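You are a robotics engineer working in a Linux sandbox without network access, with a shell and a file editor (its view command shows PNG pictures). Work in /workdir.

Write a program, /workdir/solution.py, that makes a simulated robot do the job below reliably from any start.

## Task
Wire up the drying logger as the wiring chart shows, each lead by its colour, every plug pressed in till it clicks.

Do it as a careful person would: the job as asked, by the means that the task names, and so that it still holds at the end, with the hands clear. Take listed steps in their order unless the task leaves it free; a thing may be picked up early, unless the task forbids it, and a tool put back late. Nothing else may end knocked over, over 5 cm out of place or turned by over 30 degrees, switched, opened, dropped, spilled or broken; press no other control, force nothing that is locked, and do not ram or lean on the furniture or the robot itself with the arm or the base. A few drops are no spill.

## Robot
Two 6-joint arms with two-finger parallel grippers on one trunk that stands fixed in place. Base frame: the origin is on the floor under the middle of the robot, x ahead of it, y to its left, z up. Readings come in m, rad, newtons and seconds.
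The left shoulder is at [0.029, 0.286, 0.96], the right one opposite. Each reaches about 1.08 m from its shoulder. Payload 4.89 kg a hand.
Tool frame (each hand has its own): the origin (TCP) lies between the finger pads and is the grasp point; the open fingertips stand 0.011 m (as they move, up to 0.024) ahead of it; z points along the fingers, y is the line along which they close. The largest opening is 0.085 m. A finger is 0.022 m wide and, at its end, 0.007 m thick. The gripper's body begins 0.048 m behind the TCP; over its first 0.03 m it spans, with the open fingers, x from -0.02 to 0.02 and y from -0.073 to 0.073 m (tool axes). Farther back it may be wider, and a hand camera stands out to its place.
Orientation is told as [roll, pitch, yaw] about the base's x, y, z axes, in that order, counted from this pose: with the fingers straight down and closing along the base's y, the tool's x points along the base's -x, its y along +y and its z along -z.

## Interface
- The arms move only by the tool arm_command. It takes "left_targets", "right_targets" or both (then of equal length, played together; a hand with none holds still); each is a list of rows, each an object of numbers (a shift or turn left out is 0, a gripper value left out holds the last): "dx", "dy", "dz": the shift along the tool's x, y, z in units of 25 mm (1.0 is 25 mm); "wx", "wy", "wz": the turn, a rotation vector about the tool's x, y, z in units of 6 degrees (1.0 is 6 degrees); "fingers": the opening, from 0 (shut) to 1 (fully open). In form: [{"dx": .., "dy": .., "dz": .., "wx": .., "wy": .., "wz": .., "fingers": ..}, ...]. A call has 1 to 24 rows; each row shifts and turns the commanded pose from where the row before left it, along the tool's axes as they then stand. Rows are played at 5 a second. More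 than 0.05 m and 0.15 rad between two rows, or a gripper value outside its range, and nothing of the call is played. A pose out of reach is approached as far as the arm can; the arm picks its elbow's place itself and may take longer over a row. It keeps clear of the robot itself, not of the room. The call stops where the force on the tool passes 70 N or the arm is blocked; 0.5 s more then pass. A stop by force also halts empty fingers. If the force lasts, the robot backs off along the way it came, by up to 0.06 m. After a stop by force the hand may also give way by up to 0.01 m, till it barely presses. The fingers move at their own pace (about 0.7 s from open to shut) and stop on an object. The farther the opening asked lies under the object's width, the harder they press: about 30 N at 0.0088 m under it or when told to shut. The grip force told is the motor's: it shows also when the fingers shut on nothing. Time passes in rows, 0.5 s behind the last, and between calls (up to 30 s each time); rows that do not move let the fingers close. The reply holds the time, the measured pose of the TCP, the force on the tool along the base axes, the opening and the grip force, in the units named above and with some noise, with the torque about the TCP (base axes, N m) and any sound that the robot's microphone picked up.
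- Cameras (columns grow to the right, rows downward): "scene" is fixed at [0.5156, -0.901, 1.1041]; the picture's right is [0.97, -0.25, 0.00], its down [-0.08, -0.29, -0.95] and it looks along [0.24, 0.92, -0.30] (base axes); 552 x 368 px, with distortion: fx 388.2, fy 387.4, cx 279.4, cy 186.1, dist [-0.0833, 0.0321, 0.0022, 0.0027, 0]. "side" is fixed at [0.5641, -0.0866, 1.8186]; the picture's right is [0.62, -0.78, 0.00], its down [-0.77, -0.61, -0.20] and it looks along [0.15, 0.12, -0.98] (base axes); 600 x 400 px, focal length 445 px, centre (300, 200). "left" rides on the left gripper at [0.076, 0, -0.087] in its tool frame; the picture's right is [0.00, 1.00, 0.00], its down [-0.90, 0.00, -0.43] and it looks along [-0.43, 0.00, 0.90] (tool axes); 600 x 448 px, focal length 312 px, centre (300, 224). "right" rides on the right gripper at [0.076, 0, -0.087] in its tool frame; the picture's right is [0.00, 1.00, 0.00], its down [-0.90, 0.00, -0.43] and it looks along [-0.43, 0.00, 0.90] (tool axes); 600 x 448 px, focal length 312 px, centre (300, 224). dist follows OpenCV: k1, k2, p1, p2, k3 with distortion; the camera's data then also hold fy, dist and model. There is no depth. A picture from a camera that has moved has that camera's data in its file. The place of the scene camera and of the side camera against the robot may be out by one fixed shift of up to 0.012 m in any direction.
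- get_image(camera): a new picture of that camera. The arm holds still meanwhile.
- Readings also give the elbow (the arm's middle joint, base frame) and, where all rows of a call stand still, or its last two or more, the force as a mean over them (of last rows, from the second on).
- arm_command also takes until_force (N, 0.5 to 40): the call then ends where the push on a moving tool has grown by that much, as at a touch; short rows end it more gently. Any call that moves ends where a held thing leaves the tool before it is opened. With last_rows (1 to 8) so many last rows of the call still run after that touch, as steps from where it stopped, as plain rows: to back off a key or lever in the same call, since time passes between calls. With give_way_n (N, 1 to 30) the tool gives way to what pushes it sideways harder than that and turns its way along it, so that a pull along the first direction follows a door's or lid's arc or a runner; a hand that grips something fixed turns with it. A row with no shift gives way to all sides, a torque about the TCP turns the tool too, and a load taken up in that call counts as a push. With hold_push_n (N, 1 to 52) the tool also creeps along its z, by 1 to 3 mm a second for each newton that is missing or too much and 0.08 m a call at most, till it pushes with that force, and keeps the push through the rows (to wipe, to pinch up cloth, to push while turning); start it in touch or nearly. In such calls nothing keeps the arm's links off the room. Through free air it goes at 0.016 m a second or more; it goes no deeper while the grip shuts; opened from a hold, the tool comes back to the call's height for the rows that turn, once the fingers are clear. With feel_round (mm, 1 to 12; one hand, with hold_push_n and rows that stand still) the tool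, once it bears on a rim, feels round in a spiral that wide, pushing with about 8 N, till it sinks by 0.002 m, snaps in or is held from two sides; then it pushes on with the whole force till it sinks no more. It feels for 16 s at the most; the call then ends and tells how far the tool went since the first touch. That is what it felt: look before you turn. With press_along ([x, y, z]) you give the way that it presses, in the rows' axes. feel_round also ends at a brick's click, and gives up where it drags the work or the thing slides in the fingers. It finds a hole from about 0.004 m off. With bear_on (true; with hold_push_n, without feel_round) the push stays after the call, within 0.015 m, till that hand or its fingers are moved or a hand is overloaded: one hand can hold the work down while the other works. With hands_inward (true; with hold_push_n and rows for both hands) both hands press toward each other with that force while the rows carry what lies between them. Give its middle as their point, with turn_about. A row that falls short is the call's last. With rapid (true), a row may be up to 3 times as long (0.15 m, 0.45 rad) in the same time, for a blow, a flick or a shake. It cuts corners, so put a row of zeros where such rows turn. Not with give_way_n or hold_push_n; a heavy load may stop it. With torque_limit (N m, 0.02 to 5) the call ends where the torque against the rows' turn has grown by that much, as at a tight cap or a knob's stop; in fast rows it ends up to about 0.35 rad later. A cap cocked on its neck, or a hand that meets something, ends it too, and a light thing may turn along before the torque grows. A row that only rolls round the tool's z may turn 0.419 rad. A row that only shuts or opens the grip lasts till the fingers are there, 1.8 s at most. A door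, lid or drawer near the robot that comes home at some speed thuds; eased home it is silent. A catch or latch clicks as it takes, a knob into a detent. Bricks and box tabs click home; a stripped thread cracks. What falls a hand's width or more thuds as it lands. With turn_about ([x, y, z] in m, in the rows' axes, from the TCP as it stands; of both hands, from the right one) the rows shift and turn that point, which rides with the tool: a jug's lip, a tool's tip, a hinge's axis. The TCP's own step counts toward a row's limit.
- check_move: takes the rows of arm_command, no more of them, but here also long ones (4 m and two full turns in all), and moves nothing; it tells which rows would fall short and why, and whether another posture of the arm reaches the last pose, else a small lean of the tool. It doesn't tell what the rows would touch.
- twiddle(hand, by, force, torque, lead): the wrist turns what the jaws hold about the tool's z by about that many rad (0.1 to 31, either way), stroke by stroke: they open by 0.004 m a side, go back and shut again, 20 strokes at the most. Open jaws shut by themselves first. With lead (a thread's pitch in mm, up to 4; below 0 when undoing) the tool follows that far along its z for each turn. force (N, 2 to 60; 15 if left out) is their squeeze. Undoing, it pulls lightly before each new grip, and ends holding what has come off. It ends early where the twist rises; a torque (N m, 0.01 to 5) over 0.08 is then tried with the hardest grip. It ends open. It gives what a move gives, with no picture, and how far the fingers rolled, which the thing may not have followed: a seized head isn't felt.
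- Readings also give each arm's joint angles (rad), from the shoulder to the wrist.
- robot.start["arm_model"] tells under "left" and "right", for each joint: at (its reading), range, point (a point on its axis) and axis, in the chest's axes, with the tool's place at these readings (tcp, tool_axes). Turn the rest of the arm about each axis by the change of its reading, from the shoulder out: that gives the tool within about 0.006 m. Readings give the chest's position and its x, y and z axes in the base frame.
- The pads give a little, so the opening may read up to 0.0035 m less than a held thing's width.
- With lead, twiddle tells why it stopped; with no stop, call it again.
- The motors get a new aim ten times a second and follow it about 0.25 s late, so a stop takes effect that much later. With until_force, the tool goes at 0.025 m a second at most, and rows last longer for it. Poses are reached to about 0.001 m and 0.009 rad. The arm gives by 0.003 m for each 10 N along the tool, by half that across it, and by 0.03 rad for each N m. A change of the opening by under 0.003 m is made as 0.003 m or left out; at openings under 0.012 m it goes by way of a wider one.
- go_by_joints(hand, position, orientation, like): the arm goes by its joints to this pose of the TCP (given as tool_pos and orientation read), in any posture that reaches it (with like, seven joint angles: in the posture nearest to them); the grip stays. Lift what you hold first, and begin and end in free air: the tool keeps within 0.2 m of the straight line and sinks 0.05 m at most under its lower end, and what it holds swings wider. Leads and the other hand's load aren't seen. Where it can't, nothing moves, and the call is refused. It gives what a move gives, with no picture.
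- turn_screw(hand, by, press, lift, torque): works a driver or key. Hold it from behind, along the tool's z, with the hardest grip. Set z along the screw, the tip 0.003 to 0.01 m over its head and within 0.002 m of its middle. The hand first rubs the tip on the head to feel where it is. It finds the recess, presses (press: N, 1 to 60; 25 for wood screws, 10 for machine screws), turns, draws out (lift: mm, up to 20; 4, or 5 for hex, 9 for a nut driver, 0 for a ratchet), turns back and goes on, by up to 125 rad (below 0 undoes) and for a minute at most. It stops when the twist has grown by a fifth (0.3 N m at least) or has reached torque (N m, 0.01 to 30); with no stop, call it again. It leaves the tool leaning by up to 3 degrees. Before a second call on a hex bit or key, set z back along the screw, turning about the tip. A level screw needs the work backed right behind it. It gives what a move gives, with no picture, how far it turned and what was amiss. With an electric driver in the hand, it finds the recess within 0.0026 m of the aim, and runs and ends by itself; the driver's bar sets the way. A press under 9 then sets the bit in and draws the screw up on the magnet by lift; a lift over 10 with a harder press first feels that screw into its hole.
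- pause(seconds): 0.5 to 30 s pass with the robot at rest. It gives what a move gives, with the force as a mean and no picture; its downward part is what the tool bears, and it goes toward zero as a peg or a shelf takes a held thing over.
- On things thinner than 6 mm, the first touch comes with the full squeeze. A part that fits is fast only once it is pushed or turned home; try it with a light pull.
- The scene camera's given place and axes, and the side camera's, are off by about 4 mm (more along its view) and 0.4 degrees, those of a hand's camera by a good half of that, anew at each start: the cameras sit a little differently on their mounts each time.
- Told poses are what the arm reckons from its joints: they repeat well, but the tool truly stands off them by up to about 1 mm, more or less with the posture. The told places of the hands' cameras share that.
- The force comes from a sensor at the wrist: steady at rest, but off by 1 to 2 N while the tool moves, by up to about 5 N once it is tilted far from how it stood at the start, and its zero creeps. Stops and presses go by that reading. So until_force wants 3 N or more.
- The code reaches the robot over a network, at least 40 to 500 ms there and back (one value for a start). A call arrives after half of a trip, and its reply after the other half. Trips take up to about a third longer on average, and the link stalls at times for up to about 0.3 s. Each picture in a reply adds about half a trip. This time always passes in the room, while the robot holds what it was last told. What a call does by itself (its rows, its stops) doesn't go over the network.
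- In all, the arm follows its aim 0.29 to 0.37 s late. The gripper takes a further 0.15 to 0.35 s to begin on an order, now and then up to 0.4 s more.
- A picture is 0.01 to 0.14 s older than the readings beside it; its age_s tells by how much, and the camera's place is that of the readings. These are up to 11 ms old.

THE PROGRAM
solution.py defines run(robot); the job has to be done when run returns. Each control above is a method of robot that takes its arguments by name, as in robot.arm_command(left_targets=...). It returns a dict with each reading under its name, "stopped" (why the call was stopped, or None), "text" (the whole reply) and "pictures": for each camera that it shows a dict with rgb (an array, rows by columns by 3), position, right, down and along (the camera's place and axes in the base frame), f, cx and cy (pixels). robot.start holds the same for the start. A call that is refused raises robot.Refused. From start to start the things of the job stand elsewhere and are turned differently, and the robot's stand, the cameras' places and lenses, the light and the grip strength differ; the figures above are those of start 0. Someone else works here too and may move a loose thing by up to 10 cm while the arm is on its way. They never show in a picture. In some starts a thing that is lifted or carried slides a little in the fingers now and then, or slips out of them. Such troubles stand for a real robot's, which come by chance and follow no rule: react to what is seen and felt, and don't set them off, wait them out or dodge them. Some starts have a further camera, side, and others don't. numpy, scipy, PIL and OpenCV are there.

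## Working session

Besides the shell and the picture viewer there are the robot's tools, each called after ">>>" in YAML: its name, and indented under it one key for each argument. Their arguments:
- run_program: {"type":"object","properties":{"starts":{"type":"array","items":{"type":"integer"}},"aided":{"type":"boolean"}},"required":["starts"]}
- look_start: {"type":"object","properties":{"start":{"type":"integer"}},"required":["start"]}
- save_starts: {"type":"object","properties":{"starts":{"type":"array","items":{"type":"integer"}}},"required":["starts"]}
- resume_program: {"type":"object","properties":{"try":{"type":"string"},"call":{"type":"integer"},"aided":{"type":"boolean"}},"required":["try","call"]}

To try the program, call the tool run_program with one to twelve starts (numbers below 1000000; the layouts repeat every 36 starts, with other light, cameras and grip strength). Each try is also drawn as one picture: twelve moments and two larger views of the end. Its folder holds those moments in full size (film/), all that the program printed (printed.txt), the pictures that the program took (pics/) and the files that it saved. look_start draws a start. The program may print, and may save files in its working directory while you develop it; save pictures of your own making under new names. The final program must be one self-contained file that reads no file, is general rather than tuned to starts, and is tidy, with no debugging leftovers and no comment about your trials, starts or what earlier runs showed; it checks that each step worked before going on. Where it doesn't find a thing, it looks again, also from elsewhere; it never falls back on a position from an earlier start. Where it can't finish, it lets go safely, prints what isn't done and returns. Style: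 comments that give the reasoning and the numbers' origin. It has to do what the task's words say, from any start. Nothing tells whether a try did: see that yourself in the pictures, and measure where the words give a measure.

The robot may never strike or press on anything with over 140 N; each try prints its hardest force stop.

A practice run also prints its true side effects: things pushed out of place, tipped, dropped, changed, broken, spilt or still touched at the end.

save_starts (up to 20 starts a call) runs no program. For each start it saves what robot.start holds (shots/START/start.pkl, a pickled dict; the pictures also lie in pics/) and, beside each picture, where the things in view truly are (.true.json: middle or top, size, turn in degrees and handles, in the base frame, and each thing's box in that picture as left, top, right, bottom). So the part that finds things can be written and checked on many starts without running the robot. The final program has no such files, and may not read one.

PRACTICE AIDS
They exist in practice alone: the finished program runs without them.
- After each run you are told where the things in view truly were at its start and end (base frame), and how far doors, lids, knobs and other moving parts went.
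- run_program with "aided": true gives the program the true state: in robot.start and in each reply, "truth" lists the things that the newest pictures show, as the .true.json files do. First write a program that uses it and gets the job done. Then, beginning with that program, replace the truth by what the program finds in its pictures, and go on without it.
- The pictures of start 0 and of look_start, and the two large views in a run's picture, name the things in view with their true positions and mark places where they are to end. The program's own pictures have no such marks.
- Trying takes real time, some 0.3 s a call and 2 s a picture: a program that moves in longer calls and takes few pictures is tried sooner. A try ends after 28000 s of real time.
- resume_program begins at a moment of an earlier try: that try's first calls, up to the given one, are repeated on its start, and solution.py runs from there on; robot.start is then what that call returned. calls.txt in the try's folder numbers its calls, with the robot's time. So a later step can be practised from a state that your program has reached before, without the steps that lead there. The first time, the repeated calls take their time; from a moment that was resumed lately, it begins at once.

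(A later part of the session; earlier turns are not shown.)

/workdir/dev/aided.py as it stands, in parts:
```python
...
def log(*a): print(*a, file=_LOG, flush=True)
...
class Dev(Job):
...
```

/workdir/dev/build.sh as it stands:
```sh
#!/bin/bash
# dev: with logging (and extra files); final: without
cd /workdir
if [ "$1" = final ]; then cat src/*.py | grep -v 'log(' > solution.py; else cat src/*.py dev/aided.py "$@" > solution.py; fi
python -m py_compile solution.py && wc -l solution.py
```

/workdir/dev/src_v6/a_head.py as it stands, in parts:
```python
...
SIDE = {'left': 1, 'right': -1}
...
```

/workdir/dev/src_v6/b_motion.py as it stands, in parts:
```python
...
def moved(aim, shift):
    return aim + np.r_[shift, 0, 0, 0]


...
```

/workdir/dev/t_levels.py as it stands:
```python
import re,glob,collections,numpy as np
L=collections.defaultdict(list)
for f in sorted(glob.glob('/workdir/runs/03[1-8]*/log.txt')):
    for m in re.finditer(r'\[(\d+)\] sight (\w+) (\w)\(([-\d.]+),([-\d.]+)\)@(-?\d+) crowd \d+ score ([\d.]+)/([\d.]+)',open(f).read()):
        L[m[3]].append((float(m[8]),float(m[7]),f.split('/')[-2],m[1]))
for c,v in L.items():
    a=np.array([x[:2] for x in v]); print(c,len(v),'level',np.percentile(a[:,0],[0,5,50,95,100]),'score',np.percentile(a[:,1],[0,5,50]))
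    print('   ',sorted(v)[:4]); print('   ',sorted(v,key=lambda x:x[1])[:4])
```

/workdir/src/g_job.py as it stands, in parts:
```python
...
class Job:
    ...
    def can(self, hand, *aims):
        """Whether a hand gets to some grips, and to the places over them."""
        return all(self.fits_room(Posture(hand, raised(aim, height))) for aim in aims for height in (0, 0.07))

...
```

>>> save_starts:
  starts: [460,461,462,463,464,465,466,467,468,469,470,471,472,473,474,475,476,477,478,479]

```text
shots/460: start.pkl, pics/000_scene.true.json, pics/000_right.true.json, pics/000_left.true.json, pics/000_side.true.json
shots/461: start.pkl, pics/000_scene.true.json, pics/000_right.true.json, pics/000_left.true.json, pics/000_side.true.json
shots/462: start.pkl, pics/000_scene.true.json, pics/000_right.true.json, pics/000_left.true.json, pics/000_side.true.json
shots/463: start.pkl, pics/000_scene.true.json, pics/000_right.true.json, pics/000_left.true.json, pics/000_side.true.json
shots/464: start.pkl, pics/000_scene.true.json, pics/000_right.true.json, pics/000_left.true.json, pics/000_side.true.json
shots/465: start.pkl, pics/000_scene.true.json, pics/000_right.true.json, pics/000_left.true.json, pics/000_side.true.json
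shots/466: start.pkl, pics/000_scene.true.json, pics/000_right.true.json, pics/000_left.true.json, pics/000_side.true.json
shots/467: start.pkl, pics/000_scene.true.json, pics/000_right.true.json, pics/000_left.true.json, pics/000_side.true.json
shots/468: start.pkl, pics/000_scene.true.json, pics/000_right.true.json, pics/000_left.true.json, pics/000_side.true.json
shots/469: start.pkl, pics/000_scene.true.json, pics/000_right.true.json, pics/000_left.true.json, pics/000_side.true.json
shots/470: start.pkl, pics/000_scene.true.json, pics/000_right.true.json, pics/000_left.true.json, pics/000_side.true.json
shots/471: start.pkl, pics/000_scene.true.json, pics/000_right.true.json, pics/000_left.true.json, pics/000_side.true.json
shots/472: start.pkl, pics/000_scene.true.json, pics/000_right.true.json, pics/000_left.true.json, pics/000_side.true.json
shots/473: start.pkl, pics/000_scene.true.json, pics/000_right.true.json, pics/000_left.true.json, pics/000_side.true.json
shots/474: start.pkl, pics/000_scene.true.json, pics/000_right.true.json, pics/000_left.true.json, pics/000_side.true.json
shots/475: start.pkl, pics/000_scene.true.json, pics/000_right.true.json, pics/000_left.true.json, pics/000_side.true.json
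shots/476: start.pkl, pics/000_scene.true.json, pics/000_right.true.json, pics/000_left.true.json, pics/000_side.true.json
shots/477: start.pkl, pics/000_scene.true.json, pics/000_right.true.json, pics/000_left.true.json, pics/000_side.true.json
shots/478: start.pkl, pics/000_scene.true.json, pics/000_right.true.json, pics/000_left.true.json, pics/000_side.true.json
shots/479: start.pkl, pics/000_scene.true.json, pics/000_right.true.json, pics/000_left.true.json, pics/000_side.true.json
```

>>> save_starts:
  starts: [480,481,482,483,484,485,486,487,488,489,490,491,492,493,494,495,496,497,498,499]

```text
shots/480: start.pkl, pics/000_scene.true.json, pics/000_right.true.json, pics/000_left.true.json, pics/000_side.true.json
shots/481: start.pkl, pics/000_scene.true.json, pics/000_right.true.json, pics/000_left.true.json, pics/000_side.true.json
shots/482: start.pkl, pics/000_scene.true.json, pics/000_right.true.json, pics/000_left.true.json, pics/000_side.true.json
shots/483: start.pkl, pics/000_scene.true.json, pics/000_right.true.json, pics/000_left.true.json, pics/000_side.true.json
shots/484: start.pkl, pics/000_scene.true.json, pics/000_right.true.json, pics/000_left.true.json, pics/000_side.true.json
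shots/485: start.pkl, pics/000_scene.true.json, pics/000_right.true.json, pics/000_left.true.json, pics/000_side.true.json
shots/486: start.pkl, pics/000_scene.true.json, pics/000_right.true.json, pics/000_left.true.json, pics/000_side.true.json
shots/487: start.pkl, pics/000_scene.true.json, pics/000_right.true.json, pics/000_left.true.json, pics/000_side.true.json
shots/488: start.pkl, pics/000_scene.true.json, pics/000_right.true.json, pics/000_left.true.json, pics/000_side.true.json
shots/489: start.pkl, pics/000_scene.true.json, pics/000_right.true.json, pics/000_left.true.json, pics/000_side.true.json
shots/490: start.pkl, pics/000_scene.true.json, pics/000_right.true.json, pics/000_left.true.json, pics/000_side.true.json
shots/491: start.pkl, pics/000_scene.true.json, pics/000_right.true.json, pics/000_left.true.json, pics/000_side.true.json
shots/492: start.pkl, pics/000_scene.true.json, pics/000_right.true.json, pics/000_left.true.json, pics/000_side.true.json
shots/493: start.pkl, pics/000_scene.true.json, pics/000_right.true.json, pics/000_left.true.json, pics/000_side.true.json
shots/494: start.pkl, pics/000_scene.true.json, pics/000_right.true.json, pics/000_left.true.json, pics/000_side.true.json
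shots/495: start.pkl, pics/000_scene.true.json, pics/000_right.true.json, pics/000_left.true.json, pics/000_side.true.json
shots/496: start.pkl, pics/000_scene.true.json, pics/000_right.true.json, pics/000_left.true.json, pics/000_side.true.json
shots/497: start.pkl, pics/000_scene.true.json, pics/000_right.true.json, pics/000_left.true.json, pics/000_side.true.json
shots/498: start.pkl, pics/000_scene.true.json, pics/000_right.true.json, pics/000_left.true.json, pics/000_side.true.json
shots/499: start.pkl, pics/000_scene.true.json, pics/000_right.true.json, pics/000_left.true.json, pics/000_side.true.json
```

```bash
cd /workdir && cat v/st_a.txt; python3 dev/t_light.py 400
```

```text
same 298 missed 0 rms [0.05 0.03 0.31] max [0.6 0.1 4. ]
x0.35 298 missed 0 rms [0.08 0.03 0.45] max [1.1 0.1 4. ]
warm 298 missed 0 rms [0.13 0.04 0.77] max [1.2 0.1 4. ]
cold 298 missed 0 rms [0.21 0.07 0.74] max [2.4 0.8 4. ]
401.49962162971497
196
445 [[186, 152, 154], [217, 177, 176]]
2 [[122, 82, 74], [219, 177, 170]]
491 [[238, 170, 150], [179, 126, 106]]
474 [[131, 115, 101], [211, 162, 153]]
28 [[152, 107, 95], [214, 159, 141]]
195 [[153, 116, 106], [202, 160, 148]]
424 [[173, 129, 120], [198, 159, 151]]
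462 [[159, 117, 105], [200, 162, 145]]
442 [[89, 73, 55], [221, 154, 129]]
454 [[116, 82, 75], [193, 151, 147]]
213 [[177, 120, 99], [205, 151, 126]]
274 [[110, 95, 73], [202, 147, 121]]
417 [[170, 127, 116], [187, 139, 123]]
481 [[131, 86, 76], [190, 139, 119]]
439 [[95, 81, 66], [83, 70, 58]]
447 [[101, 75, 62], [104, 73, 58]]
203 [[102, 76, 58], [104, 61, 49]]
302 [[85, 57, 52], [101, 73, 62]]
405 [[91, 71, 60], [111, 67, 58]]
466 [[87, 68, 57], [101, 66, 60]]
193 [[91, 60, 54], [80, 73, 60]]
7 [[89, 57, 48], [89, 63, 49]]
bright [(445, 190), (491, 186), (474, 175), (424, 169), (462, 169), (442, 168), (454, 163), (417, 149), (481, 149), (488, 146)]
dark [(404, 61), (414, 61), (499, 62), (434, 64), (473, 69), (419, 70)]
warm [(423, np.float64(2.08)), (485, np.float64(2.07)), (415, np.float64(2.04)), (413, np.float64(2.04))] cold [(449, np.float64(1.17)), (473, np.float64(1.19)), (400, np.float64(1.2)), (436, np.float64(1.2))]
old range 1.1140350877192982 2.122448979591837 58.333333333333336
```

```bash
cd /workdir && pgrep -fa t_stress; diff -r dev/src_v6 src; dev/build.sh && ls runs | tail -3; timeout 500 python3 dev/fake.py 0 0 1 12 22 2>&1 | tail -5
```

```text
diff -r dev/src_v6/e_leads.py src/e_leads.py
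108c108,111
<         thick = cv2.GaussianBlur(cv2.morphologyEx(self.maps[colour], cv2.MORPH_OPEN, disc(7)), (0, 0), 4)
---
>         solid = self.maps[colour]
>         if colour != 'white':  # glare can bleach a plug's top face, 6 mm wide; a closing fills it in again
>             solid = cv2.morphologyEx(solid, cv2.MORPH_CLOSE, disc(9))
>         thick = cv2.GaussianBlur(cv2.morphologyEx(solid, cv2.MORPH_OPEN, disc(7)), (0, 0), 4)
diff -r dev/src_v6/g_job.py src/g_job.py
178,181c178,187
<         view = self.look(hand)
<         table = Table([view], self.board, [plug.colour])
<         for seen in sorted(table.plugs[plug.colour], key=lambda p: np.linalg.norm(p.centre - plug.centre)):
<             if np.linalg.norm(seen.centre - plug.centre) < reach:
---
>         start = self.arms.aim[hand]
>         # Where glare hides the plug, a step of 0.1 m to either side turns the view by some 30 degrees.
>         steps = [moved(start, [0, aside * SIDE[hand], 0.02]) for aside in (0.1, -0.1)]
>         for aim in [start] + [aim for aim in steps if self.can(hand, aim)]:
>             if aim is not start:
>                 self.travel({hand: aim})
>             view = self.look(hand)
>             table = Table([view], self.board, [plug.colour])
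>             seen = min(table.plugs[plug.colour], key=lambda p: np.linalg.norm(p.centre - plug.centre), default=None)
>             if seen and np.linalg.norm(seen.centre - plug.centre) < reach:
182a189,190
>                 if aim is not start:
>                     self.travel({hand: start})
1409 solution.py
039_start333
039_start346
039_start359
[   1.  1530.5]
('travel<make_way<take_first', 'left', 'room') 1
```

>>> run_program:
  starts: [274,445,491,474,424,462,442,454,404,423,449,473]
  aided: false

```text
start 274: the program ran to its end; ended at 861 s after 406 calls; force stops 0; side effects: none; picture: runs/045_start274/film.png
truly, at the start (base frame, m): green lead middle [0.675, 0.221, 0.744]; green plug middle [0.793, 0.223, 0.746], turned -102.0 degrees; green plug middle [0.781, 0.168, 0.746], turned -104.0 degrees; blue lead middle [0.712, 0.31, 0.743]; blue plug middle [0.823, 0.352, 0.746], turned -83.0 degrees; blue plug middle [0.828, 0.297, 0.746], turned -85.0 degrees; white lead middle [0.708, 0.007, 0.743]; white plug middle [0.811, 0.063, 0.746], turned -75.0 degrees; white plug middle [0.826, 0.009, 0.746], turned -75.0 degrees; yellow lead middle [0.681, -0.404, 0.743]; yellow plug middle [0.765, -0.321, 0.746], turned -59.0 degrees; yellow plug middle [0.794, -0.369, 0.746], turned -59.0 degrees; red lead middle [0.606, -0.153, 0.742]; red plug middle [0.71, -0.097, 0.746], turned -75.0 degrees; red plug middle [0.724, -0.151, 0.746], turned -75.0 degrees
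truly, at the end (base frame, m): green lead middle [0.865, 0.222, 0.796]; green plug middle [0.885, 0.33, 0.797], turned 82.0 degrees; green plug middle [0.885, 0.115, 0.801], turned 105.0 degrees; blue lead middle [0.864, 0.107, 0.8]; blue plug middle [0.885, 0.215, 0.797], turned 82.0 degrees; blue plug middle [0.885, 0.001, 0.801], turned 102.0 degrees; white lead middle [0.861, -0.044, 0.8]; white plug middle [0.885, 0.039, 0.801], turned 85.0 degrees; white plug middle [0.885, -0.16, 0.797], turned 104.0 degrees; yellow lead middle [0.863, -0.142, 0.8]; yellow plug middle [0.885, -0.037, 0.801], turned 85.0 degrees; yellow plug middle [0.885, -0.255, 0.797], turned 99.0 degrees; red lead middle [0.868, -0.211, 0.808]; red plug middle [0.885, -0.075, 0.801], turned 81.0 degrees; red plug middle [0.885, -0.35, 0.797], turned 106.0 degrees
All ten plugs clicked home.

start 445: the program ran to its end; ended at 664 s after 341 calls; force stops 0; side effects: none; picture: runs/045_start445/film.png
truly, at the start (base frame, m): green lead middle [0.697, 0.123, 0.744]; green plug middle [0.813, 0.147, 0.746], turned -92.0 degrees; green plug middle [0.81, 0.09, 0.746], turned -92.0 degrees; blue lead middle [0.68, 0.214, 0.743]; blue plug middle [0.788, 0.263, 0.746], turned -80.0 degrees; blue plug middle [0.797, 0.208, 0.746], turned -80.0 degrees; white lead middle [0.663, -0.013, 0.743]; white plug middle [0.781, -0.019, 0.746], turned -107.0 degrees; white plug middle [0.765, -0.073, 0.746], turned -107.0 degrees; yellow lead middle [0.673, -0.293, 0.743]; yellow plug middle [0.79, -0.275, 0.746], turned -95.0 degrees; yellow plug middle [0.785, -0.331, 0.746], turned -95.0 degrees; red lead middle [0.633, -0.151, 0.742]; red plug middle [0.75, -0.134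, 0.746], turned -96.0 degrees; red plug middle [0.745, -0.19, 0.746], turned -96.0 degrees
truly, at the end (base frame, m): green lead middle [0.866, 0.224, 0.796]; green plug middle [0.885, 0.33, 0.797], turned 83.0 degrees; green plug middle [0.885, 0.115, 0.801], turned 100.0 degrees; blue lead middle [0.862, 0.109, 0.797]; blue plug middle [0.885, 0.215, 0.797], turned 84.0 degrees; blue plug middle [0.885, 0.001, 0.801], turned 101.0 degrees; white lead middle [0.858, -0.051, 0.792]; white plug middle [0.885, 0.039, 0.801], turned 83.0 degrees; white plug middle [0.885, -0.16, 0.797], turned 102.0 degrees; yellow lead middle [0.862, -0.133, 0.793]; yellow plug middle [0.885, -0.037, 0.801], turned 82.0 degrees; yellow plug middle [0.885, -0.255, 0.797], turned 100.0 degrees; red lead middle [0.866, -0.211, 0.81]; red plug middle [0.885, -0.075, 0.801], turned 80.0 degrees; red plug middle [0.885, -0.35, 0.797], turned 99.0 degrees
All ten plugs clicked home.

start 491: the program ran to its end; ended at 666 s after 328 calls; force stops 0; side effects: none; picture: runs/045_start491/film.png
truly, at the start (base frame, m): green lead middle [0.639, 0.176, 0.743]; green plug middle [0.752, 0.143, 0.746], turned -120.0 degrees; green plug middle [0.724, 0.094, 0.746], turned -120.0 degrees; blue lead middle [0.596, 0.338, 0.741]; blue plug middle [0.713, 0.351, 0.746], turned -97.0 degrees; blue plug middle [0.706, 0.297, 0.746], turned -97.0 degrees; white lead middle [0.689, -0.048, 0.743]; white plug middle [0.784, 0.019, 0.746], turned -71.0 degrees; white plug middle [0.807, -0.032, 0.746], turned -69.0 degrees; yellow lead middle [0.612, -0.363, 0.742]; yellow plug middle [0.709, -0.295, 0.746], turned -69.0 degrees; yellow plug middle [0.729, -0.347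, 0.746], turned -69.0 degrees; red lead middle [0.677, -0.084, 0.745]; red plug middle [0.788, -0.124, 0.747], turned -123.0 degrees; red plug middle [0.758, -0.171, 0.746], turned -119.0 degrees
truly, at the end (base frame, m): green lead middle [0.862, 0.219, 0.797]; green plug middle [0.885, 0.33, 0.797], turned 81.0 degrees; green plug middle [0.885, 0.115, 0.801], turned 105.0 degrees; blue lead middle [0.853, 0.108, 0.8]; blue plug middle [0.885, 0.215, 0.797], turned 75.0 degrees; blue plug middle [0.885, 0.001, 0.801], turned 107.0 degrees; white lead middle [0.859, -0.057, 0.793]; white plug middle [0.885, 0.039, 0.801], turned 85.0 degrees; white plug middle [0.885, -0.16, 0.797], turned 103.0 degrees; yellow lead middle [0.86, -0.148, 0.8]; yellow plug middle [0.885, -0.037, 0.801], turned 80.0 degrees; yellow plug middle [0.885, -0.255, 0.797], turned 102.0 degrees; red lead middle [0.869, -0.212, 0.807]; red plug middle [0.885, -0.075, 0.801], turned 77.0 degrees; red plug middle [0.885, -0.35, 0.797], turned 98.0 degrees
All ten plugs clicked home.

start 474: the program ran to its end; ended at 724 s after 356 calls; force stops 0; side effects: none; picture: runs/045_start474/film.png
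truly, at the start (base frame, m): green lead middle [0.693, 0.16, 0.743]; green plug middle [0.793, 0.221, 0.746], turned -72.0 degrees; green plug middle [0.81, 0.168, 0.746], turned -72.0 degrees; blue lead middle [0.704, 0.395, 0.743]; blue plug middle [0.822, 0.394, 0.746], turned -104.0 degrees; blue plug middle [0.808, 0.34, 0.746], turned -104.0 degrees; white lead middle [0.693, -0.045, 0.746]; white plug middle [0.788, 0.03, 0.746], turned -64.0 degrees; white plug middle [0.812, -0.019, 0.746], turned -64.0 degrees; yellow lead middle [0.667, -0.373, 0.743]; yellow plug middle [0.747, -0.286, 0.746], turned -56.0 degrees; yellow plug middle [0.778, -0.332, 0.746], turned -56.0 degrees; red lead middle [0.617, -0.088, 0.742]; red plug middle [0.734, -0.071, 0.746], turned -95.0 degrees; red plug middle [0.728, -0.126, 0.746], turned -95.0 degrees
truly, at the end (base frame, m): green lead middle [0.869, 0.219, 0.797]; green plug middle [0.885, 0.33, 0.797], turned 82.0 degrees; green plug middle [0.885, 0.115, 0.801], turned 104.0 degrees; blue lead middle [0.862, 0.105, 0.797]; blue plug middle [0.885, 0.215, 0.797], turned 83.0 degrees; blue plug middle [0.885, 0.001, 0.801], turned 102.0 degrees; white lead middle [0.864, -0.049, 0.801]; white plug middle [0.885, 0.039, 0.801], turned 77.0 degrees; white plug middle [0.885, -0.16, 0.797], turned 101.0 degrees; yellow lead middle [0.856, -0.146, 0.801]; yellow plug middle [0.885, -0.037, 0.801], turned 80.0 degrees; yellow plug middle [0.885, -0.255, 0.797], turned 102.0 degrees; red lead middle [0.863, -0.212, 0.811]; red plug middle [0.885, -0.075, 0.801], turned 78.0 degrees; red plug middle [0.885, -0.35, 0.797], turned 105.0 degrees
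All ten plugs clicked home.

start 424: the program ran to its end; ended at 601 s after 328 calls; force stops 0; side effects: none; picture: runs/045_start424/film.png
truly, at the start (base frame, m): green lead middle [0.702, 0.167, 0.743]; green plug middle [0.807, 0.221, 0.746], turned -76.0 degrees; green plug middle [0.82, 0.167, 0.746], turned -76.0 degrees; blue lead middle [0.711, 0.368, 0.743]; blue plug middle [0.825, 0.341, 0.746], turned -118.0 degrees; blue plug middle [0.799, 0.291, 0.746], turned -117.0 degrees; white lead middle [0.687, 0.007, 0.743]; white plug middle [0.802, -0.018, 0.746], turned -116.0 degrees; white plug middle [0.778, -0.068, 0.746], turned -116.0 degrees; yellow lead middle [0.706, -0.262, 0.743]; yellow plug middle [0.822, -0.284, 0.746], turned -114.0 degrees; yellow plug middle [0.799, -0.334, 0.746], turned -114.0 degrees; red lead middle [0.687, -0.161, 0.744]; red plug middle [0.805, -0.166, 0.746], turned -105.0 degrees; red plug middle [0.79, -0.22, 0.747], turned -108.0 degrees
truly, at the end (base frame, m): green lead middle [0.861, 0.222, 0.796]; green plug middle [0.885, 0.33, 0.797], turned 83.0 degrees; green plug middle [0.885, 0.115, 0.801], turned 104.0 degrees; blue lead middle [0.859, 0.101, 0.794]; blue plug middle [0.885, 0.215, 0.797], turned 83.0 degrees; blue plug middle [0.885, 0.001, 0.801], turned 102.0 degrees; white lead middle [0.858, -0.063, 0.797]; white plug middle [0.885, 0.039, 0.801], turned 81.0 degrees; white plug middle [0.885, -0.16, 0.797], turned 104.0 degrees; yellow lead middle [0.861, -0.146, 0.797]; yellow plug middle [0.885, -0.037, 0.801], turned 80.0 degrees; yellow plug middle [0.885, -0.255, 0.797], turned 100.0 degrees; red lead middle [0.868, -0.212, 0.807]; red plug middle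 [0.885, -0.075, 0.801], turned 81.0 degrees; red plug middle [0.885, -0.35, 0.797], turned 105.0 degrees
All ten plugs clicked home.

start 462: the program ran to its end; ended at 631 s after 303 calls; force stops 0; side effects: none; picture: runs/045_start462/film.png
truly, at the start (base frame, m): green lead middle [0.672, 0.204, 0.743]; green plug middle [0.791, 0.185, 0.746], turned -116.0 degrees; green plug middle [0.766, 0.135, 0.746], turned -116.0 degrees; blue lead middle [0.583, 0.318, 0.739]; blue plug middle [0.7, 0.323, 0.746], turned -101.0 degrees; blue plug middle [0.69, 0.27, 0.746], turned -101.0 degrees; white lead middle [0.68, -0.043, 0.743]; white plug middle [0.761, 0.043, 0.746], turned -57.0 degrees; white plug middle [0.791, -0.004, 0.746], turned -57.0 degrees; yellow lead middle [0.596, -0.345, 0.741]; yellow plug middle [0.683, -0.265, 0.746], turned -61.0 degrees; yellow plug middle [0.71, -0.313, 0.746], turned -61.0 degrees; red lead middle [0.678, -0.195, 0.743]; red plug middle [0.773, -0.126, 0.746], turned -67.0 degrees; red plug middle [0.795, -0.177, 0.746], turned -67.0 degrees
truly, at the end (base frame, m): green lead middle [0.862, 0.222, 0.797]; green plug middle [0.885, 0.33, 0.797], turned 84.0 degrees; green plug middle [0.885, 0.115, 0.801], turned 105.0 degrees; blue lead middle [0.852, 0.108, 0.801]; blue plug middle [0.885, 0.215, 0.797], turned 72.0 degrees; blue plug middle [0.885, 0.001, 0.801], turned 105.0 degrees; white lead middle [0.857, -0.054, 0.793]; white plug middle [0.885, 0.039, 0.801], turned 81.0 degrees; white plug middle [0.885, -0.16, 0.797], turned 99.0 degrees; yellow lead middle [0.856, -0.146, 0.799]; yellow plug middle [0.885, -0.037, 0.801], turned 79.0 degrees; yellow plug middle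 [0.885, -0.255, 0.797], turned 105.0 degrees; red lead middle [0.869, -0.212, 0.807]; red plug middle [0.885, -0.075, 0.801], turned 83.0 degrees; red plug middle [0.885, -0.35, 0.797], turned 100.0 degrees
All ten plugs clicked home.

start 442: the program ran to its end; ended at 661 s after 324 calls; force stops 0; side effects: none; picture: runs/045_start442/film.png
truly, at the start (base frame, m): green lead middle [0.617, 0.141, 0.742]; green plug middle [0.734, 0.142, 0.746], turned -103.0 degrees; green plug middle [0.722, 0.088, 0.746], turned -103.0 degrees; blue lead middle [0.709, 0.327, 0.743]; blue plug middle [0.82, 0.368, 0.746], turned -84.0 degrees; blue plug middle [0.826, 0.312, 0.746], turned -84.0 degrees; white lead middle [0.691, 0.023, 0.743]; white plug middle [0.811, 0.022, 0.746], turned -108.0 degrees; white plug middle [0.793, -0.031, 0.746], turned -108.0 degrees; yellow lead middle [0.7, -0.424, 0.743]; yellow plug middle [0.787, -0.344, 0.746], turned -61.0 degrees; yellow plug middle [0.814, -0.394, 0.746], turned -61.0 degrees; red lead middle [0.642, -0.143, 0.743]; red plug middle [0.749, -0.094, 0.746], turned -79.0 degrees; red plug middle [0.76, -0.149, 0.746], turned -79.0 degrees
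truly, at the end (base frame, m): green lead middle [0.858, 0.221, 0.797]; green plug middle [0.885, 0.33, 0.797], turned 77.0 degrees; green plug middle [0.885, 0.115, 0.801], turned 103.0 degrees; blue lead middle [0.861, 0.109, 0.797]; blue plug middle [0.885, 0.215, 0.797], turned 80.0 degrees; blue plug middle [0.885, 0.001, 0.801], turned 103.0 degrees; white lead middle [0.858, -0.054, 0.792]; white plug middle [0.885, 0.039, 0.801], turned 81.0 degrees; white plug middle [0.885, -0.16, 0.797], turned 103.0 degrees; yellow lead middle [0.86, -0.136, 0.793]; yellow plug middle [0.885, -0.037, 0.801], turned 79.0 degrees; yellow plug middle [0.885, -0.255, 0.797], turned 98.0 degrees; red lead middle [0.866, -0.212, 0.809]; red plug middle [0.885, -0.075, 0.801], turned 81.0 degrees; red plug middle [0.885, -0.35, 0.797], turned 99.0 degrees
All ten plugs clicked home.

start 454: the program ran to its end; ended at 681 s after 352 calls; force stops 0; side effects: none; picture: runs/045_start454/film.png
truly, at the start (base frame, m): green lead middle [0.675, 0.221, 0.744]; green plug middle [0.793, 0.223, 0.746], turned -102.0 degrees; green plug middle [0.781, 0.168, 0.746], turned -104.0 degrees; blue lead middle [0.712, 0.31, 0.743]; blue plug middle [0.823, 0.352, 0.746], turned -83.0 degrees; blue plug middle [0.828, 0.297, 0.746], turned -85.0 degrees; white lead middle [0.708, 0.007, 0.743]; white plug middle [0.811, 0.063, 0.746], turned -75.0 degrees; white plug middle [0.826, 0.009, 0.746], turned -75.0 degrees; yellow lead middle [0.681, -0.404, 0.743]; yellow plug middle [0.765, -0.321, 0.746], turned -59.0 degrees; yellow plug middle [0.794, -0.369, 0.746], turned -59.0 degrees; red lead middle [0.606, -0.153, 0.742]; red plug middle [0.71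, -0.097, 0.746], turned -75.0 degrees; red plug middle [0.724, -0.151, 0.746], turned -75.0 degrees
truly, at the end (base frame, m): green lead middle [0.861, 0.222, 0.796]; green plug middle [0.885, 0.33, 0.797], turned 82.0 degrees; green plug middle [0.885, 0.115, 0.801], turned 103.0 degrees; blue lead middle [0.859, 0.109, 0.798]; blue plug middle [0.885, 0.215, 0.797], turned 82.0 degrees; blue plug middle [0.885, 0.001, 0.801], turned 102.0 degrees; white lead middle [0.858, -0.052, 0.793]; white plug middle [0.885, 0.039, 0.801], turned 83.0 degrees; white plug middle [0.885, -0.16, 0.797], turned 104.0 degrees; yellow lead middle [0.858, -0.146, 0.799]; yellow plug middle [0.885, -0.037, 0.801], turned 81.0 degrees; yellow plug middle [0.885, -0.255, 0.797], turned 100.0 degrees; red lead middle [0.865, -0.212, 0.809]; red plug middle [0.885, -0.075, 0.801], turned 77.0 degrees; red plug middle [0.885, -0.35, 0.797], turned 106.0 degrees
All ten plugs clicked home.

start 404: the program ran to its end; ended at 705 s after 362 calls; force stops 0; side effects: none; picture: runs/045_start404/film.png
truly, at the start (base frame, m): green lead middle [0.622, 0.174, 0.742]; green plug middle [0.738, 0.154, 0.746], turned -114.0 degrees; green plug middle [0.716, 0.103, 0.746], turned -114.0 degrees; blue lead middle [0.71, 0.308, 0.743]; blue plug middle [0.826, 0.284, 0.746], turned -115.0 degrees; blue plug middle [0.802, 0.233, 0.746], turned -115.0 degrees; white lead middle [0.691, -0.004, 0.744]; white plug middle [0.808, 0.019, 0.746], turned -92.0 degrees; white plug middle [0.803, -0.039, 0.747], turned -94.0 degrees; yellow lead middle [0.698, -0.321, 0.743]; yellow plug middle [0.816, -0.318, 0.746], turned -102.0 degrees; yellow plug middle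 [0.804, -0.372, 0.746], turned -102.0 degrees; red lead middle [0.707, -0.089, 0.743]; red plug middle [0.818, -0.13, 0.746], turned -124.0 degrees; red plug middle [0.787, -0.176, 0.746], turned -124.0 degrees
truly, at the end (base frame, m): green lead middle [0.863, 0.22, 0.796]; green plug middle [0.885, 0.33, 0.797], turned 79.0 degrees; green plug middle [0.885, 0.115, 0.801], turned 102.0 degrees; blue lead middle [0.862, 0.101, 0.794]; blue plug middle [0.885, 0.215, 0.797], turned 84.0 degrees; blue plug middle [0.885, 0.001, 0.801], turned 106.0 degrees; white lead middle [0.857, -0.063, 0.796]; white plug middle [0.885, 0.039, 0.801], turned 82.0 degrees; white plug middle [0.885, -0.16, 0.797], turned 104.0 degrees; yellow lead middle [0.858, -0.147, 0.799]; yellow plug middle [0.885, -0.037, 0.801], turned 80.0 degrees; yellow plug middle [0.885, -0.255, 0.797], turned 101.0 degrees; red lead middle [0.867, -0.212, 0.81]; red plug middle [0.885, -0.075, 0.801], turned 79.0 degrees; red plug middle [0.885, -0.35, 0.797], turned 100.0 degrees
All ten plugs clicked home.

start 423: the program ran to its end; ended at 684 s after 341 calls; force stops 0; side effects: none; picture: runs/045_start423/film.png
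truly, at the start (base frame, m): green lead middle [0.698, 0.131, 0.743]; green plug middle [0.814, 0.153, 0.746], turned -93.0 degrees; green plug middle [0.811, 0.097, 0.746], turned -93.0 degrees; blue lead middle [0.673, 0.309, 0.743]; blue plug middle [0.785, 0.344, 0.746], turned -86.0 degrees; blue plug middle [0.789, 0.288, 0.746], turned -86.0 degrees; white lead middle [0.705, -0.075, 0.743]; white plug middle [0.814, -0.031, 0.746], turned -82.0 degrees; white plug middle [0.822, -0.086, 0.746], turned -82.0 degrees; yellow lead middle [0.592, -0.261, 0.74]; yellow plug middle [0.708, -0.252, 0.746], turned -103.0 degrees; yellow plug middle [0.701, -0.309, 0.746], turned -99.0 degrees; red lead middle [0.603, -0.163, 0.743]; red plug middle [0.706, -0.106, 0.747], turned -74.0 degrees; red plug middle [0.72, -0.16, 0.746], turned -78.0 degrees
truly, at the end (base frame, m): green lead middle [0.869, 0.219, 0.798]; green plug middle [0.885, 0.33, 0.797], turned 82.0 degrees; green plug middle [0.885, 0.115, 0.801], turned 106.0 degrees; blue lead middle [0.86, 0.1, 0.794]; blue plug middle [0.885, 0.215, 0.797], turned 81.0 degrees; blue plug middle [0.885, 0.001, 0.801], turned 104.0 degrees; white lead middle [0.857, -0.063, 0.796]; white plug middle [0.885, 0.039, 0.801], turned 80.0 degrees; white plug middle [0.885, -0.16, 0.797], turned 99.0 degrees; yellow lead middle [0.855, -0.148, 0.8]; yellow plug middle [0.885, -0.037, 0.801], turned 72.0 degrees; yellow plug middle [0.885, -0.255, 0.797], turned 107.0 degrees; red lead middle [0.867, -0.213, 0.807]; red plug middle [0.885, -0.075, 0.801], turned 83.0 degrees; red plug middle [0.885, -0.35, 0.797], turned 108.0 degrees
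All ten plugs clicked home.

start 449: the program ran to its end; ended at 784 s after 414 calls; force stops 0; side effects: none; picture: runs/045_start449/film.png
truly, at the start (base frame, m): green lead middle [0.689, 0.09, 0.743]; green plug middle [0.795, 0.142, 0.746], turned -78.0 degrees; green plug middle [0.806, 0.088, 0.746], turned -80.0 degrees; blue lead middle [0.669, 0.369, 0.743]; blue plug middle [0.786, 0.385, 0.746], turned -96.0 degrees; blue plug middle [0.78, 0.329, 0.746], turned -96.0 degrees; white lead middle [0.656, -0.017, 0.745]; white plug middle [0.758, 0.029, 0.746], turned -83.0 degrees; white plug middle [0.779, -0.023, 0.746], turned -77.0 degrees; yellow lead middle [0.659, -0.265, 0.743]; yellow plug middle [0.777, -0.256, 0.746], turned -99.0 degrees; yellow plug middle [0.768, -0.311, 0.746], turned -99.0 degrees; red lead middle [0.639, -0.11, 0.743]; red plug middle [0.755, -0.091, 0.746], turned -92.0 degrees; red plug middle [0.752, -0.146, 0.746], turned -95.0 degrees
truly, at the end (base frame, m): green lead middle [0.863, 0.223, 0.796]; green plug middle [0.885, 0.33, 0.797], turned 82.0 degrees; green plug middle [0.885, 0.115, 0.801], turned 102.0 degrees; blue lead middle [0.865, 0.099, 0.795]; blue plug middle [0.885, 0.215, 0.797], turned 83.0 degrees; blue plug middle [0.885, 0.001, 0.801], turned 101.0 degrees; white lead middle [0.857, -0.058, 0.797]; white plug middle [0.885, 0.039, 0.801], turned 78.0 degrees; white plug middle [0.885, -0.16, 0.797], turned 100.0 degrees; yellow lead middle [0.861, -0.135, 0.793]; yellow plug middle [0.885, -0.037, 0.801], turned 81.0 degrees; yellow plug middle [0.885, -0.255, 0.797], turned 100.0 degrees; red lead middle [0.864, -0.212, 0.81]; red plug middle [0.885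, -0.075, 0.801], turned 79.0 degrees; red plug middle [0.885, -0.35, 0.797], turned 100.0 degrees
All ten plugs clicked home.

start 473: the program ran to its end; ended at 752 s after 343 calls; force stops 0; side effects: none; picture: runs/045_start473/film.png
truly, at the start (base frame, m): green lead middle [0.687, 0.076, 0.743]; green plug middle [0.796, 0.128, 0.746], turned -75.0 degrees; green plug middle [0.804, 0.073, 0.746], turned -84.0 degrees; blue lead middle [0.594, 0.298, 0.74]; blue plug middle [0.706, 0.336, 0.746], turned -85.0 degrees; blue plug middle [0.711, 0.282, 0.746], turned -85.0 degrees; white lead middle [0.661, 0.041, 0.743]; white plug middle [0.781, 0.023, 0.747], turned -108.0 degrees; white plug middle [0.755, -0.022, 0.746], turned -110.0 degrees; yellow lead middle [0.691, -0.382, 0.743]; yellow plug middle [0.774, -0.298, 0.746], turned -59.0 degrees; yellow plug middle [0.803, -0.345, 0.746], turned -59.0 degrees; red lead middle [0.644, -0.084, 0.743]; red plug middle [0.762, -0.092, 0.746], turned -107.0 degrees; red plug middle [0.745, -0.145, 0.746], turned -107.0 degrees
truly, at the end (base frame, m): green lead middle [0.857, 0.222, 0.798]; green plug middle [0.885, 0.33, 0.797], turned 77.0 degrees; green plug middle [0.885, 0.115, 0.801], turned 102.0 degrees; blue lead middle [0.858, 0.102, 0.794]; blue plug middle [0.885, 0.215, 0.797], turned 75.0 degrees; blue plug middle [0.885, 0.001, 0.801], turned 105.0 degrees; white lead middle [0.856, -0.06, 0.797]; white plug middle [0.885, 0.039, 0.801], turned 83.0 degrees; white plug middle [0.885, -0.16, 0.797], turned 105.0 degrees; yellow lead middle [0.861, -0.146, 0.797]; yellow plug middle [0.885, -0.037, 0.801], turned 79.0 degrees; yellow plug middle [0.885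, -0.255, 0.797], turned 99.0 degrees; red lead middle [0.869, -0.212, 0.808]; red plug middle [0.885, -0.075, 0.801], turned 80.0 degrees; red plug middle [0.885, -0.35, 0.797], turned 99.0 degrees
All ten plugs clicked home.
```

```bash
cd /workdir && sed -i 's#runs/03\[1-8\]\*#runs/045*#' dev/t_levels.py && python3 dev/t_levels.py | grep level; grep -h "TROUBLE\|CAUGHT\|NO CLICK\|LAST RESORT\|EMPTY\|REACH\|stopped\|askew" runs/045_*/log.txt | sort | uniq -c | head; cat > dev/x_side.py <<'E'

_sight, _look = Dev.sight, Dev.look
Dev.blind, Dev.count = 0, 0
def sight(self, hand, plug, reach):
    self.count += 1
    start = self.arms.aim[hand]
    room = sum(self.can(hand, moved(start, [0, a * SIDE[hand], 0.02])) for a in (0.1, -0.1))
    self.blind = 2 if self.count % 4 == 3 and room == 2 and not self.held else 1
    log('BLIND', self.blind, 'room', room, 'held', list(self.held))
    try: return _sight(self, hand, plug, reach)
    finally: self.blind = 0
def look(self, hand):
    v = _look(self, hand)
    if self.blind:
        self.blind -= 1; v.rgb[:] = 128
    return v
Dev.sight, Dev.look = sight, look
E
dev/build.sh dev/x_side.py
```

```text
w 26 level [0.37   0.46   0.73   1.6275 1.9   ] score [0.78  0.79  0.885]
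g 25 level [0.31  0.356 0.42  0.74  0.89 ] score [0.77  0.826 0.9  ]
b 35 level [0.43  0.44  0.62  1.016 1.17 ] score [0.81 0.82 0.87]
r 25 level [0.47  0.552 0.62  0.834 0.89 ] score [0.65  0.748 0.91 ]
y 30 level [0.27  0.359 0.535 1.052 1.09 ] score [0.41  0.55  0.915]
      1    [145] 291.6 stopped stopped in row 1 (right hand): the held thing left the tool; the commanded pose is now the measured one heard None 0.0237 0.0092
      1    [167] 316.1 stopped stopped in row 1 (left hand): the held thing left the tool; the commanded pose is now the measured one heard None 0.0085 0.0237
      1    [237] 497.8 stopped stopped in row 1 (right hand): the held thing left the tool; the commanded pose is now the measured one heard None 0.0129 0.0091
      1    [265] 534.7 stopped stopped in row 1 (right hand): the held thing left the tool; the commanded pose is now the measured one heard None 0.0237 0.0088
      1    [77] 153.4 stopped stopped in row 1 (left hand): the held thing left the tool; the commanded pose is now the measured one heard None 0.0091 0.0236
1426 solution.py
```

>>> run_program:
  starts: [274,445,449]
  aided: true

```text
start 274: the program ran to its end; ended at 1995 s after 918 calls; force stops 0; side effects: none; picture: runs/046_start274/film.png
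truly, at the start (base frame, m): green lead middle [0.675, 0.221, 0.744]; green plug middle [0.793, 0.223, 0.746], turned -102.0 degrees; green plug middle [0.781, 0.168, 0.746], turned -104.0 degrees; blue lead middle [0.712, 0.31, 0.743]; blue plug middle [0.823, 0.352, 0.746], turned -83.0 degrees; blue plug middle [0.828, 0.297, 0.746], turned -85.0 degrees; white lead middle [0.708, 0.007, 0.743]; white plug middle [0.811, 0.063, 0.746], turned -75.0 degrees; white plug middle [0.826, 0.009, 0.746], turned -75.0 degrees; yellow lead middle [0.681, -0.404, 0.743]; yellow plug middle [0.765, -0.321, 0.746], turned -59.0 degrees; yellow plug middle [0.794, -0.369, 0.746], turned -59.0 degrees; red lead middle [0.606, -0.153, 0.742]; red plug middle [0.71, -0.097, 0.746], turned -75.0 degrees; red plug middle [0.724, -0.151, 0.746], turned -75.0 degrees
truly, at the end (base frame, m): green lead middle [0.864, 0.221, 0.796]; green plug middle [0.885, 0.33, 0.797], turned 81.0 degrees; green plug middle [0.885, 0.115, 0.801], turned 105.0 degrees; blue lead middle [0.868, 0.107, 0.799]; blue plug middle [0.885, 0.215, 0.797], turned 83.0 degrees; blue plug middle [0.885, 0.001, 0.801], turned 106.0 degrees; white lead middle [0.86, -0.046, 0.8]; white plug middle [0.885, 0.039, 0.801], turned 83.0 degrees; white plug middle [0.885, -0.16, 0.797], turned 104.0 degrees; yellow lead middle [0.638, -0.324, 0.743]; yellow plug middle [0.715, -0.263, 0.747], turned -82.0 degrees; yellow plug middle [0.788, -0.366, 0.747], turned -103.0 degrees; red lead middle [0.866, -0.211, 0.809]; red plug middle [0.885, -0.075, 0.801], turned 69.0 degrees; red plug middle [0.885, -0.35, 0.797], turned 101.0 degrees
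Trying again: the arms are in each other's way.
Trying again: the arms are in each other's way.
Trying again: the arms are in each other's way.
Trying again: a red plug is not where it was.
Trying again: the arms are in each other's way.
Trying again: the arms are in each other's way.
Trying again: a yellow plug is not where it was.
Trying again: a yellow plug is not where it was.
Trying again: the arms are in each other's way.
Trying again: a yellow plug is not where it was.
Trying again: a yellow plug is not where it was.
Trying again: a yellow plug is not where it was.
Trying again: a yellow plug is not where it was.
Trying again: a yellow plug is not where it was.
Trying again: a yellow plug is not where it was.
Trying again: a yellow plug is not where it was.
Trying again: a yellow plug is not where it was.
Trying again: a yellow plug is not where it was.
Trying again: a yellow plug is not where it was.
Trying again: a yellow plug is not where it was.
Trying again: a yellow plug is not where it was.
Trying again: a yellow plug is not where it was.
Trying again: a yellow plug is not where it was.
Trying again: a yellow plug is not where it was.
Trying again: a yellow plug is not where it was.
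Trying again: a yellow plug is not where it was.
Trying again: a yellow plug is not where it was.
Trying again: a yellow plug is not where it was.
Trying again: a yellow plug is not where it was.
Trying again: a yellow plug is not where it was.
Trying again: a yellow plug is not where it was.
Trying again: a yellow plug is not where it was.
Trying again: a yellow plug is not where it was.
Not done: the yellow lead's plug in OUT 1; the yellow lead's plug in FAN.

start 445: the program ran to its end; ended at 1803 s after 899 calls; force stops 0; side effects: none; picture: runs/046_start445/film.png
truly, at the start (base frame, m): green lead middle [0.697, 0.123, 0.744]; green plug middle [0.813, 0.147, 0.746], turned -92.0 degrees; green plug middle [0.81, 0.09, 0.746], turned -92.0 degrees; blue lead middle [0.68, 0.214, 0.743]; blue plug middle [0.788, 0.263, 0.746], turned -80.0 degrees; blue plug middle [0.797, 0.208, 0.746], turned -80.0 degrees; white lead middle [0.663, -0.013, 0.743]; white plug middle [0.781, -0.019, 0.746], turned -107.0 degrees; white plug middle [0.765, -0.073, 0.746], turned -107.0 degrees; yellow lead middle [0.673, -0.293, 0.743]; yellow plug middle [0.79, -0.275, 0.746], turned -95.0 degrees; yellow plug middle [0.785, -0.331, 0.746], turned -95.0 degrees; red lead middle [0.633, -0.151, 0.742]; red plug middle [0.75, -0.134, 0.746], turned -96.0 degrees; red plug middle [0.745, -0.19, 0.746], turned -96.0 degrees
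truly, at the end (base frame, m): green lead middle [0.867, 0.224, 0.797]; green plug middle [0.885, 0.33, 0.797], turned 82.0 degrees; green plug middle [0.885, 0.115, 0.801], turned 101.0 degrees; blue lead middle [0.859, 0.108, 0.797]; blue plug middle [0.885, 0.215, 0.797], turned 82.0 degrees; blue plug middle [0.885, 0.001, 0.801], turned 103.0 degrees; white lead middle [0.858, -0.055, 0.792]; white plug middle [0.885, 0.039, 0.801], turned 85.0 degrees; white plug middle [0.885, -0.16, 0.797], turned 99.0 degrees; yellow lead middle [0.859, -0.146, 0.799]; yellow plug middle [0.885, -0.037, 0.801], turned 79.0 degrees; yellow plug middle [0.885, -0.255, 0.797], turned 99.0 degrees; red lead middle [0.867, -0.212, 0.809]; red plug middle [0.885, -0.075, 0.801], turned 84.0 degrees; red plug middle [0.885, -0.35, 0.797], turned 101.0 degrees
Trying again: the arms are in each other's way.
Trying again: the arms are in each other's way.
Trying again: the arms are in each other's way.
Trying again: the arms are in each other's way.
Trying again: the arms are in each other's way.
Trying again: the arms are in each other's way.
Trying again: the arms are in each other's way.
Trying again: the arms are in each other's way.
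Trying again: the arms are in each other's way.
Trying again: the arms are in each other's way.
Trying again: the arms are in each other's way.
Trying again: the arms are in each other's way.
Trying again: the arms are in each other's way.
Trying again: the arms are in each other's way.
Trying again: the arms are in each other's way.
Trying again: the arms are in each other's way.
Trying again: the arms are in each other's way.
Trying again: the arms are in each other's way.
Trying again: the arms are in each other's way.
All ten plugs clicked home.

start 449: the program ran to its end; ended at 1486 s after 764 calls; force stops 0; side effects: none; picture: runs/046_start449/film.png
truly, at the start (base frame, m): green lead middle [0.689, 0.09, 0.743]; green plug middle [0.795, 0.142, 0.746], turned -78.0 degrees; green plug middle [0.806, 0.088, 0.746], turned -80.0 degrees; blue lead middle [0.669, 0.369, 0.743]; blue plug middle [0.786, 0.385, 0.746], turned -96.0 degrees; blue plug middle [0.78, 0.329, 0.746], turned -96.0 degrees; white lead middle [0.656, -0.017, 0.745]; white plug middle [0.758, 0.029, 0.746], turned -83.0 degrees; white plug middle [0.779, -0.023, 0.746], turned -77.0 degrees; yellow lead middle [0.659, -0.265, 0.743]; yellow plug middle [0.777, -0.256, 0.746], turned -99.0 degrees; yellow plug middle [0.768, -0.311, 0.746], turned -99.0 degrees; red lead middle [0.639, -0.11, 0.743]; red plug middle [0.755, -0.091, 0.746], turned -92.0 degrees; red plug middle [0.752, -0.146, 0.746], turned -95.0 degrees
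truly, at the end (base frame, m): green lead middle [0.862, 0.222, 0.796]; green plug middle [0.885, 0.33, 0.797], turned 81.0 degrees; green plug middle [0.885, 0.115, 0.801], turned 102.0 degrees; blue lead middle [0.858, 0.11, 0.798]; blue plug middle [0.885, 0.215, 0.797], turned 82.0 degrees; blue plug middle [0.885, 0.001, 0.801], turned 105.0 degrees; white lead middle [0.858, -0.056, 0.793]; white plug middle [0.885, 0.039, 0.801], turned 80.0 degrees; white plug middle [0.885, -0.16, 0.797], turned 99.0 degrees; yellow lead middle [0.861, -0.134, 0.793]; yellow plug middle [0.885, -0.037, 0.801], turned 77.0 degrees; yellow plug middle [0.885, -0.255, 0.797], turned 99.0 degrees; red lead middle [0.866, -0.212, 0.81]; red plug middle [0.885, -0.075, 0.801], turned 79.0 degrees; red plug middle [0.885, -0.35, 0.797], turned 100.0 degrees
Trying again: the arms are in each other's way.
Trying again: the arms are in each other's way.
Trying again: the arms are in each other's way.
Trying again: the arms are in each other's way.
Trying again: the arms are in each other's way.
Trying again: the arms are in each other's way.
Trying again: the arms are in each other's way.
All ten plugs clicked home.
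```

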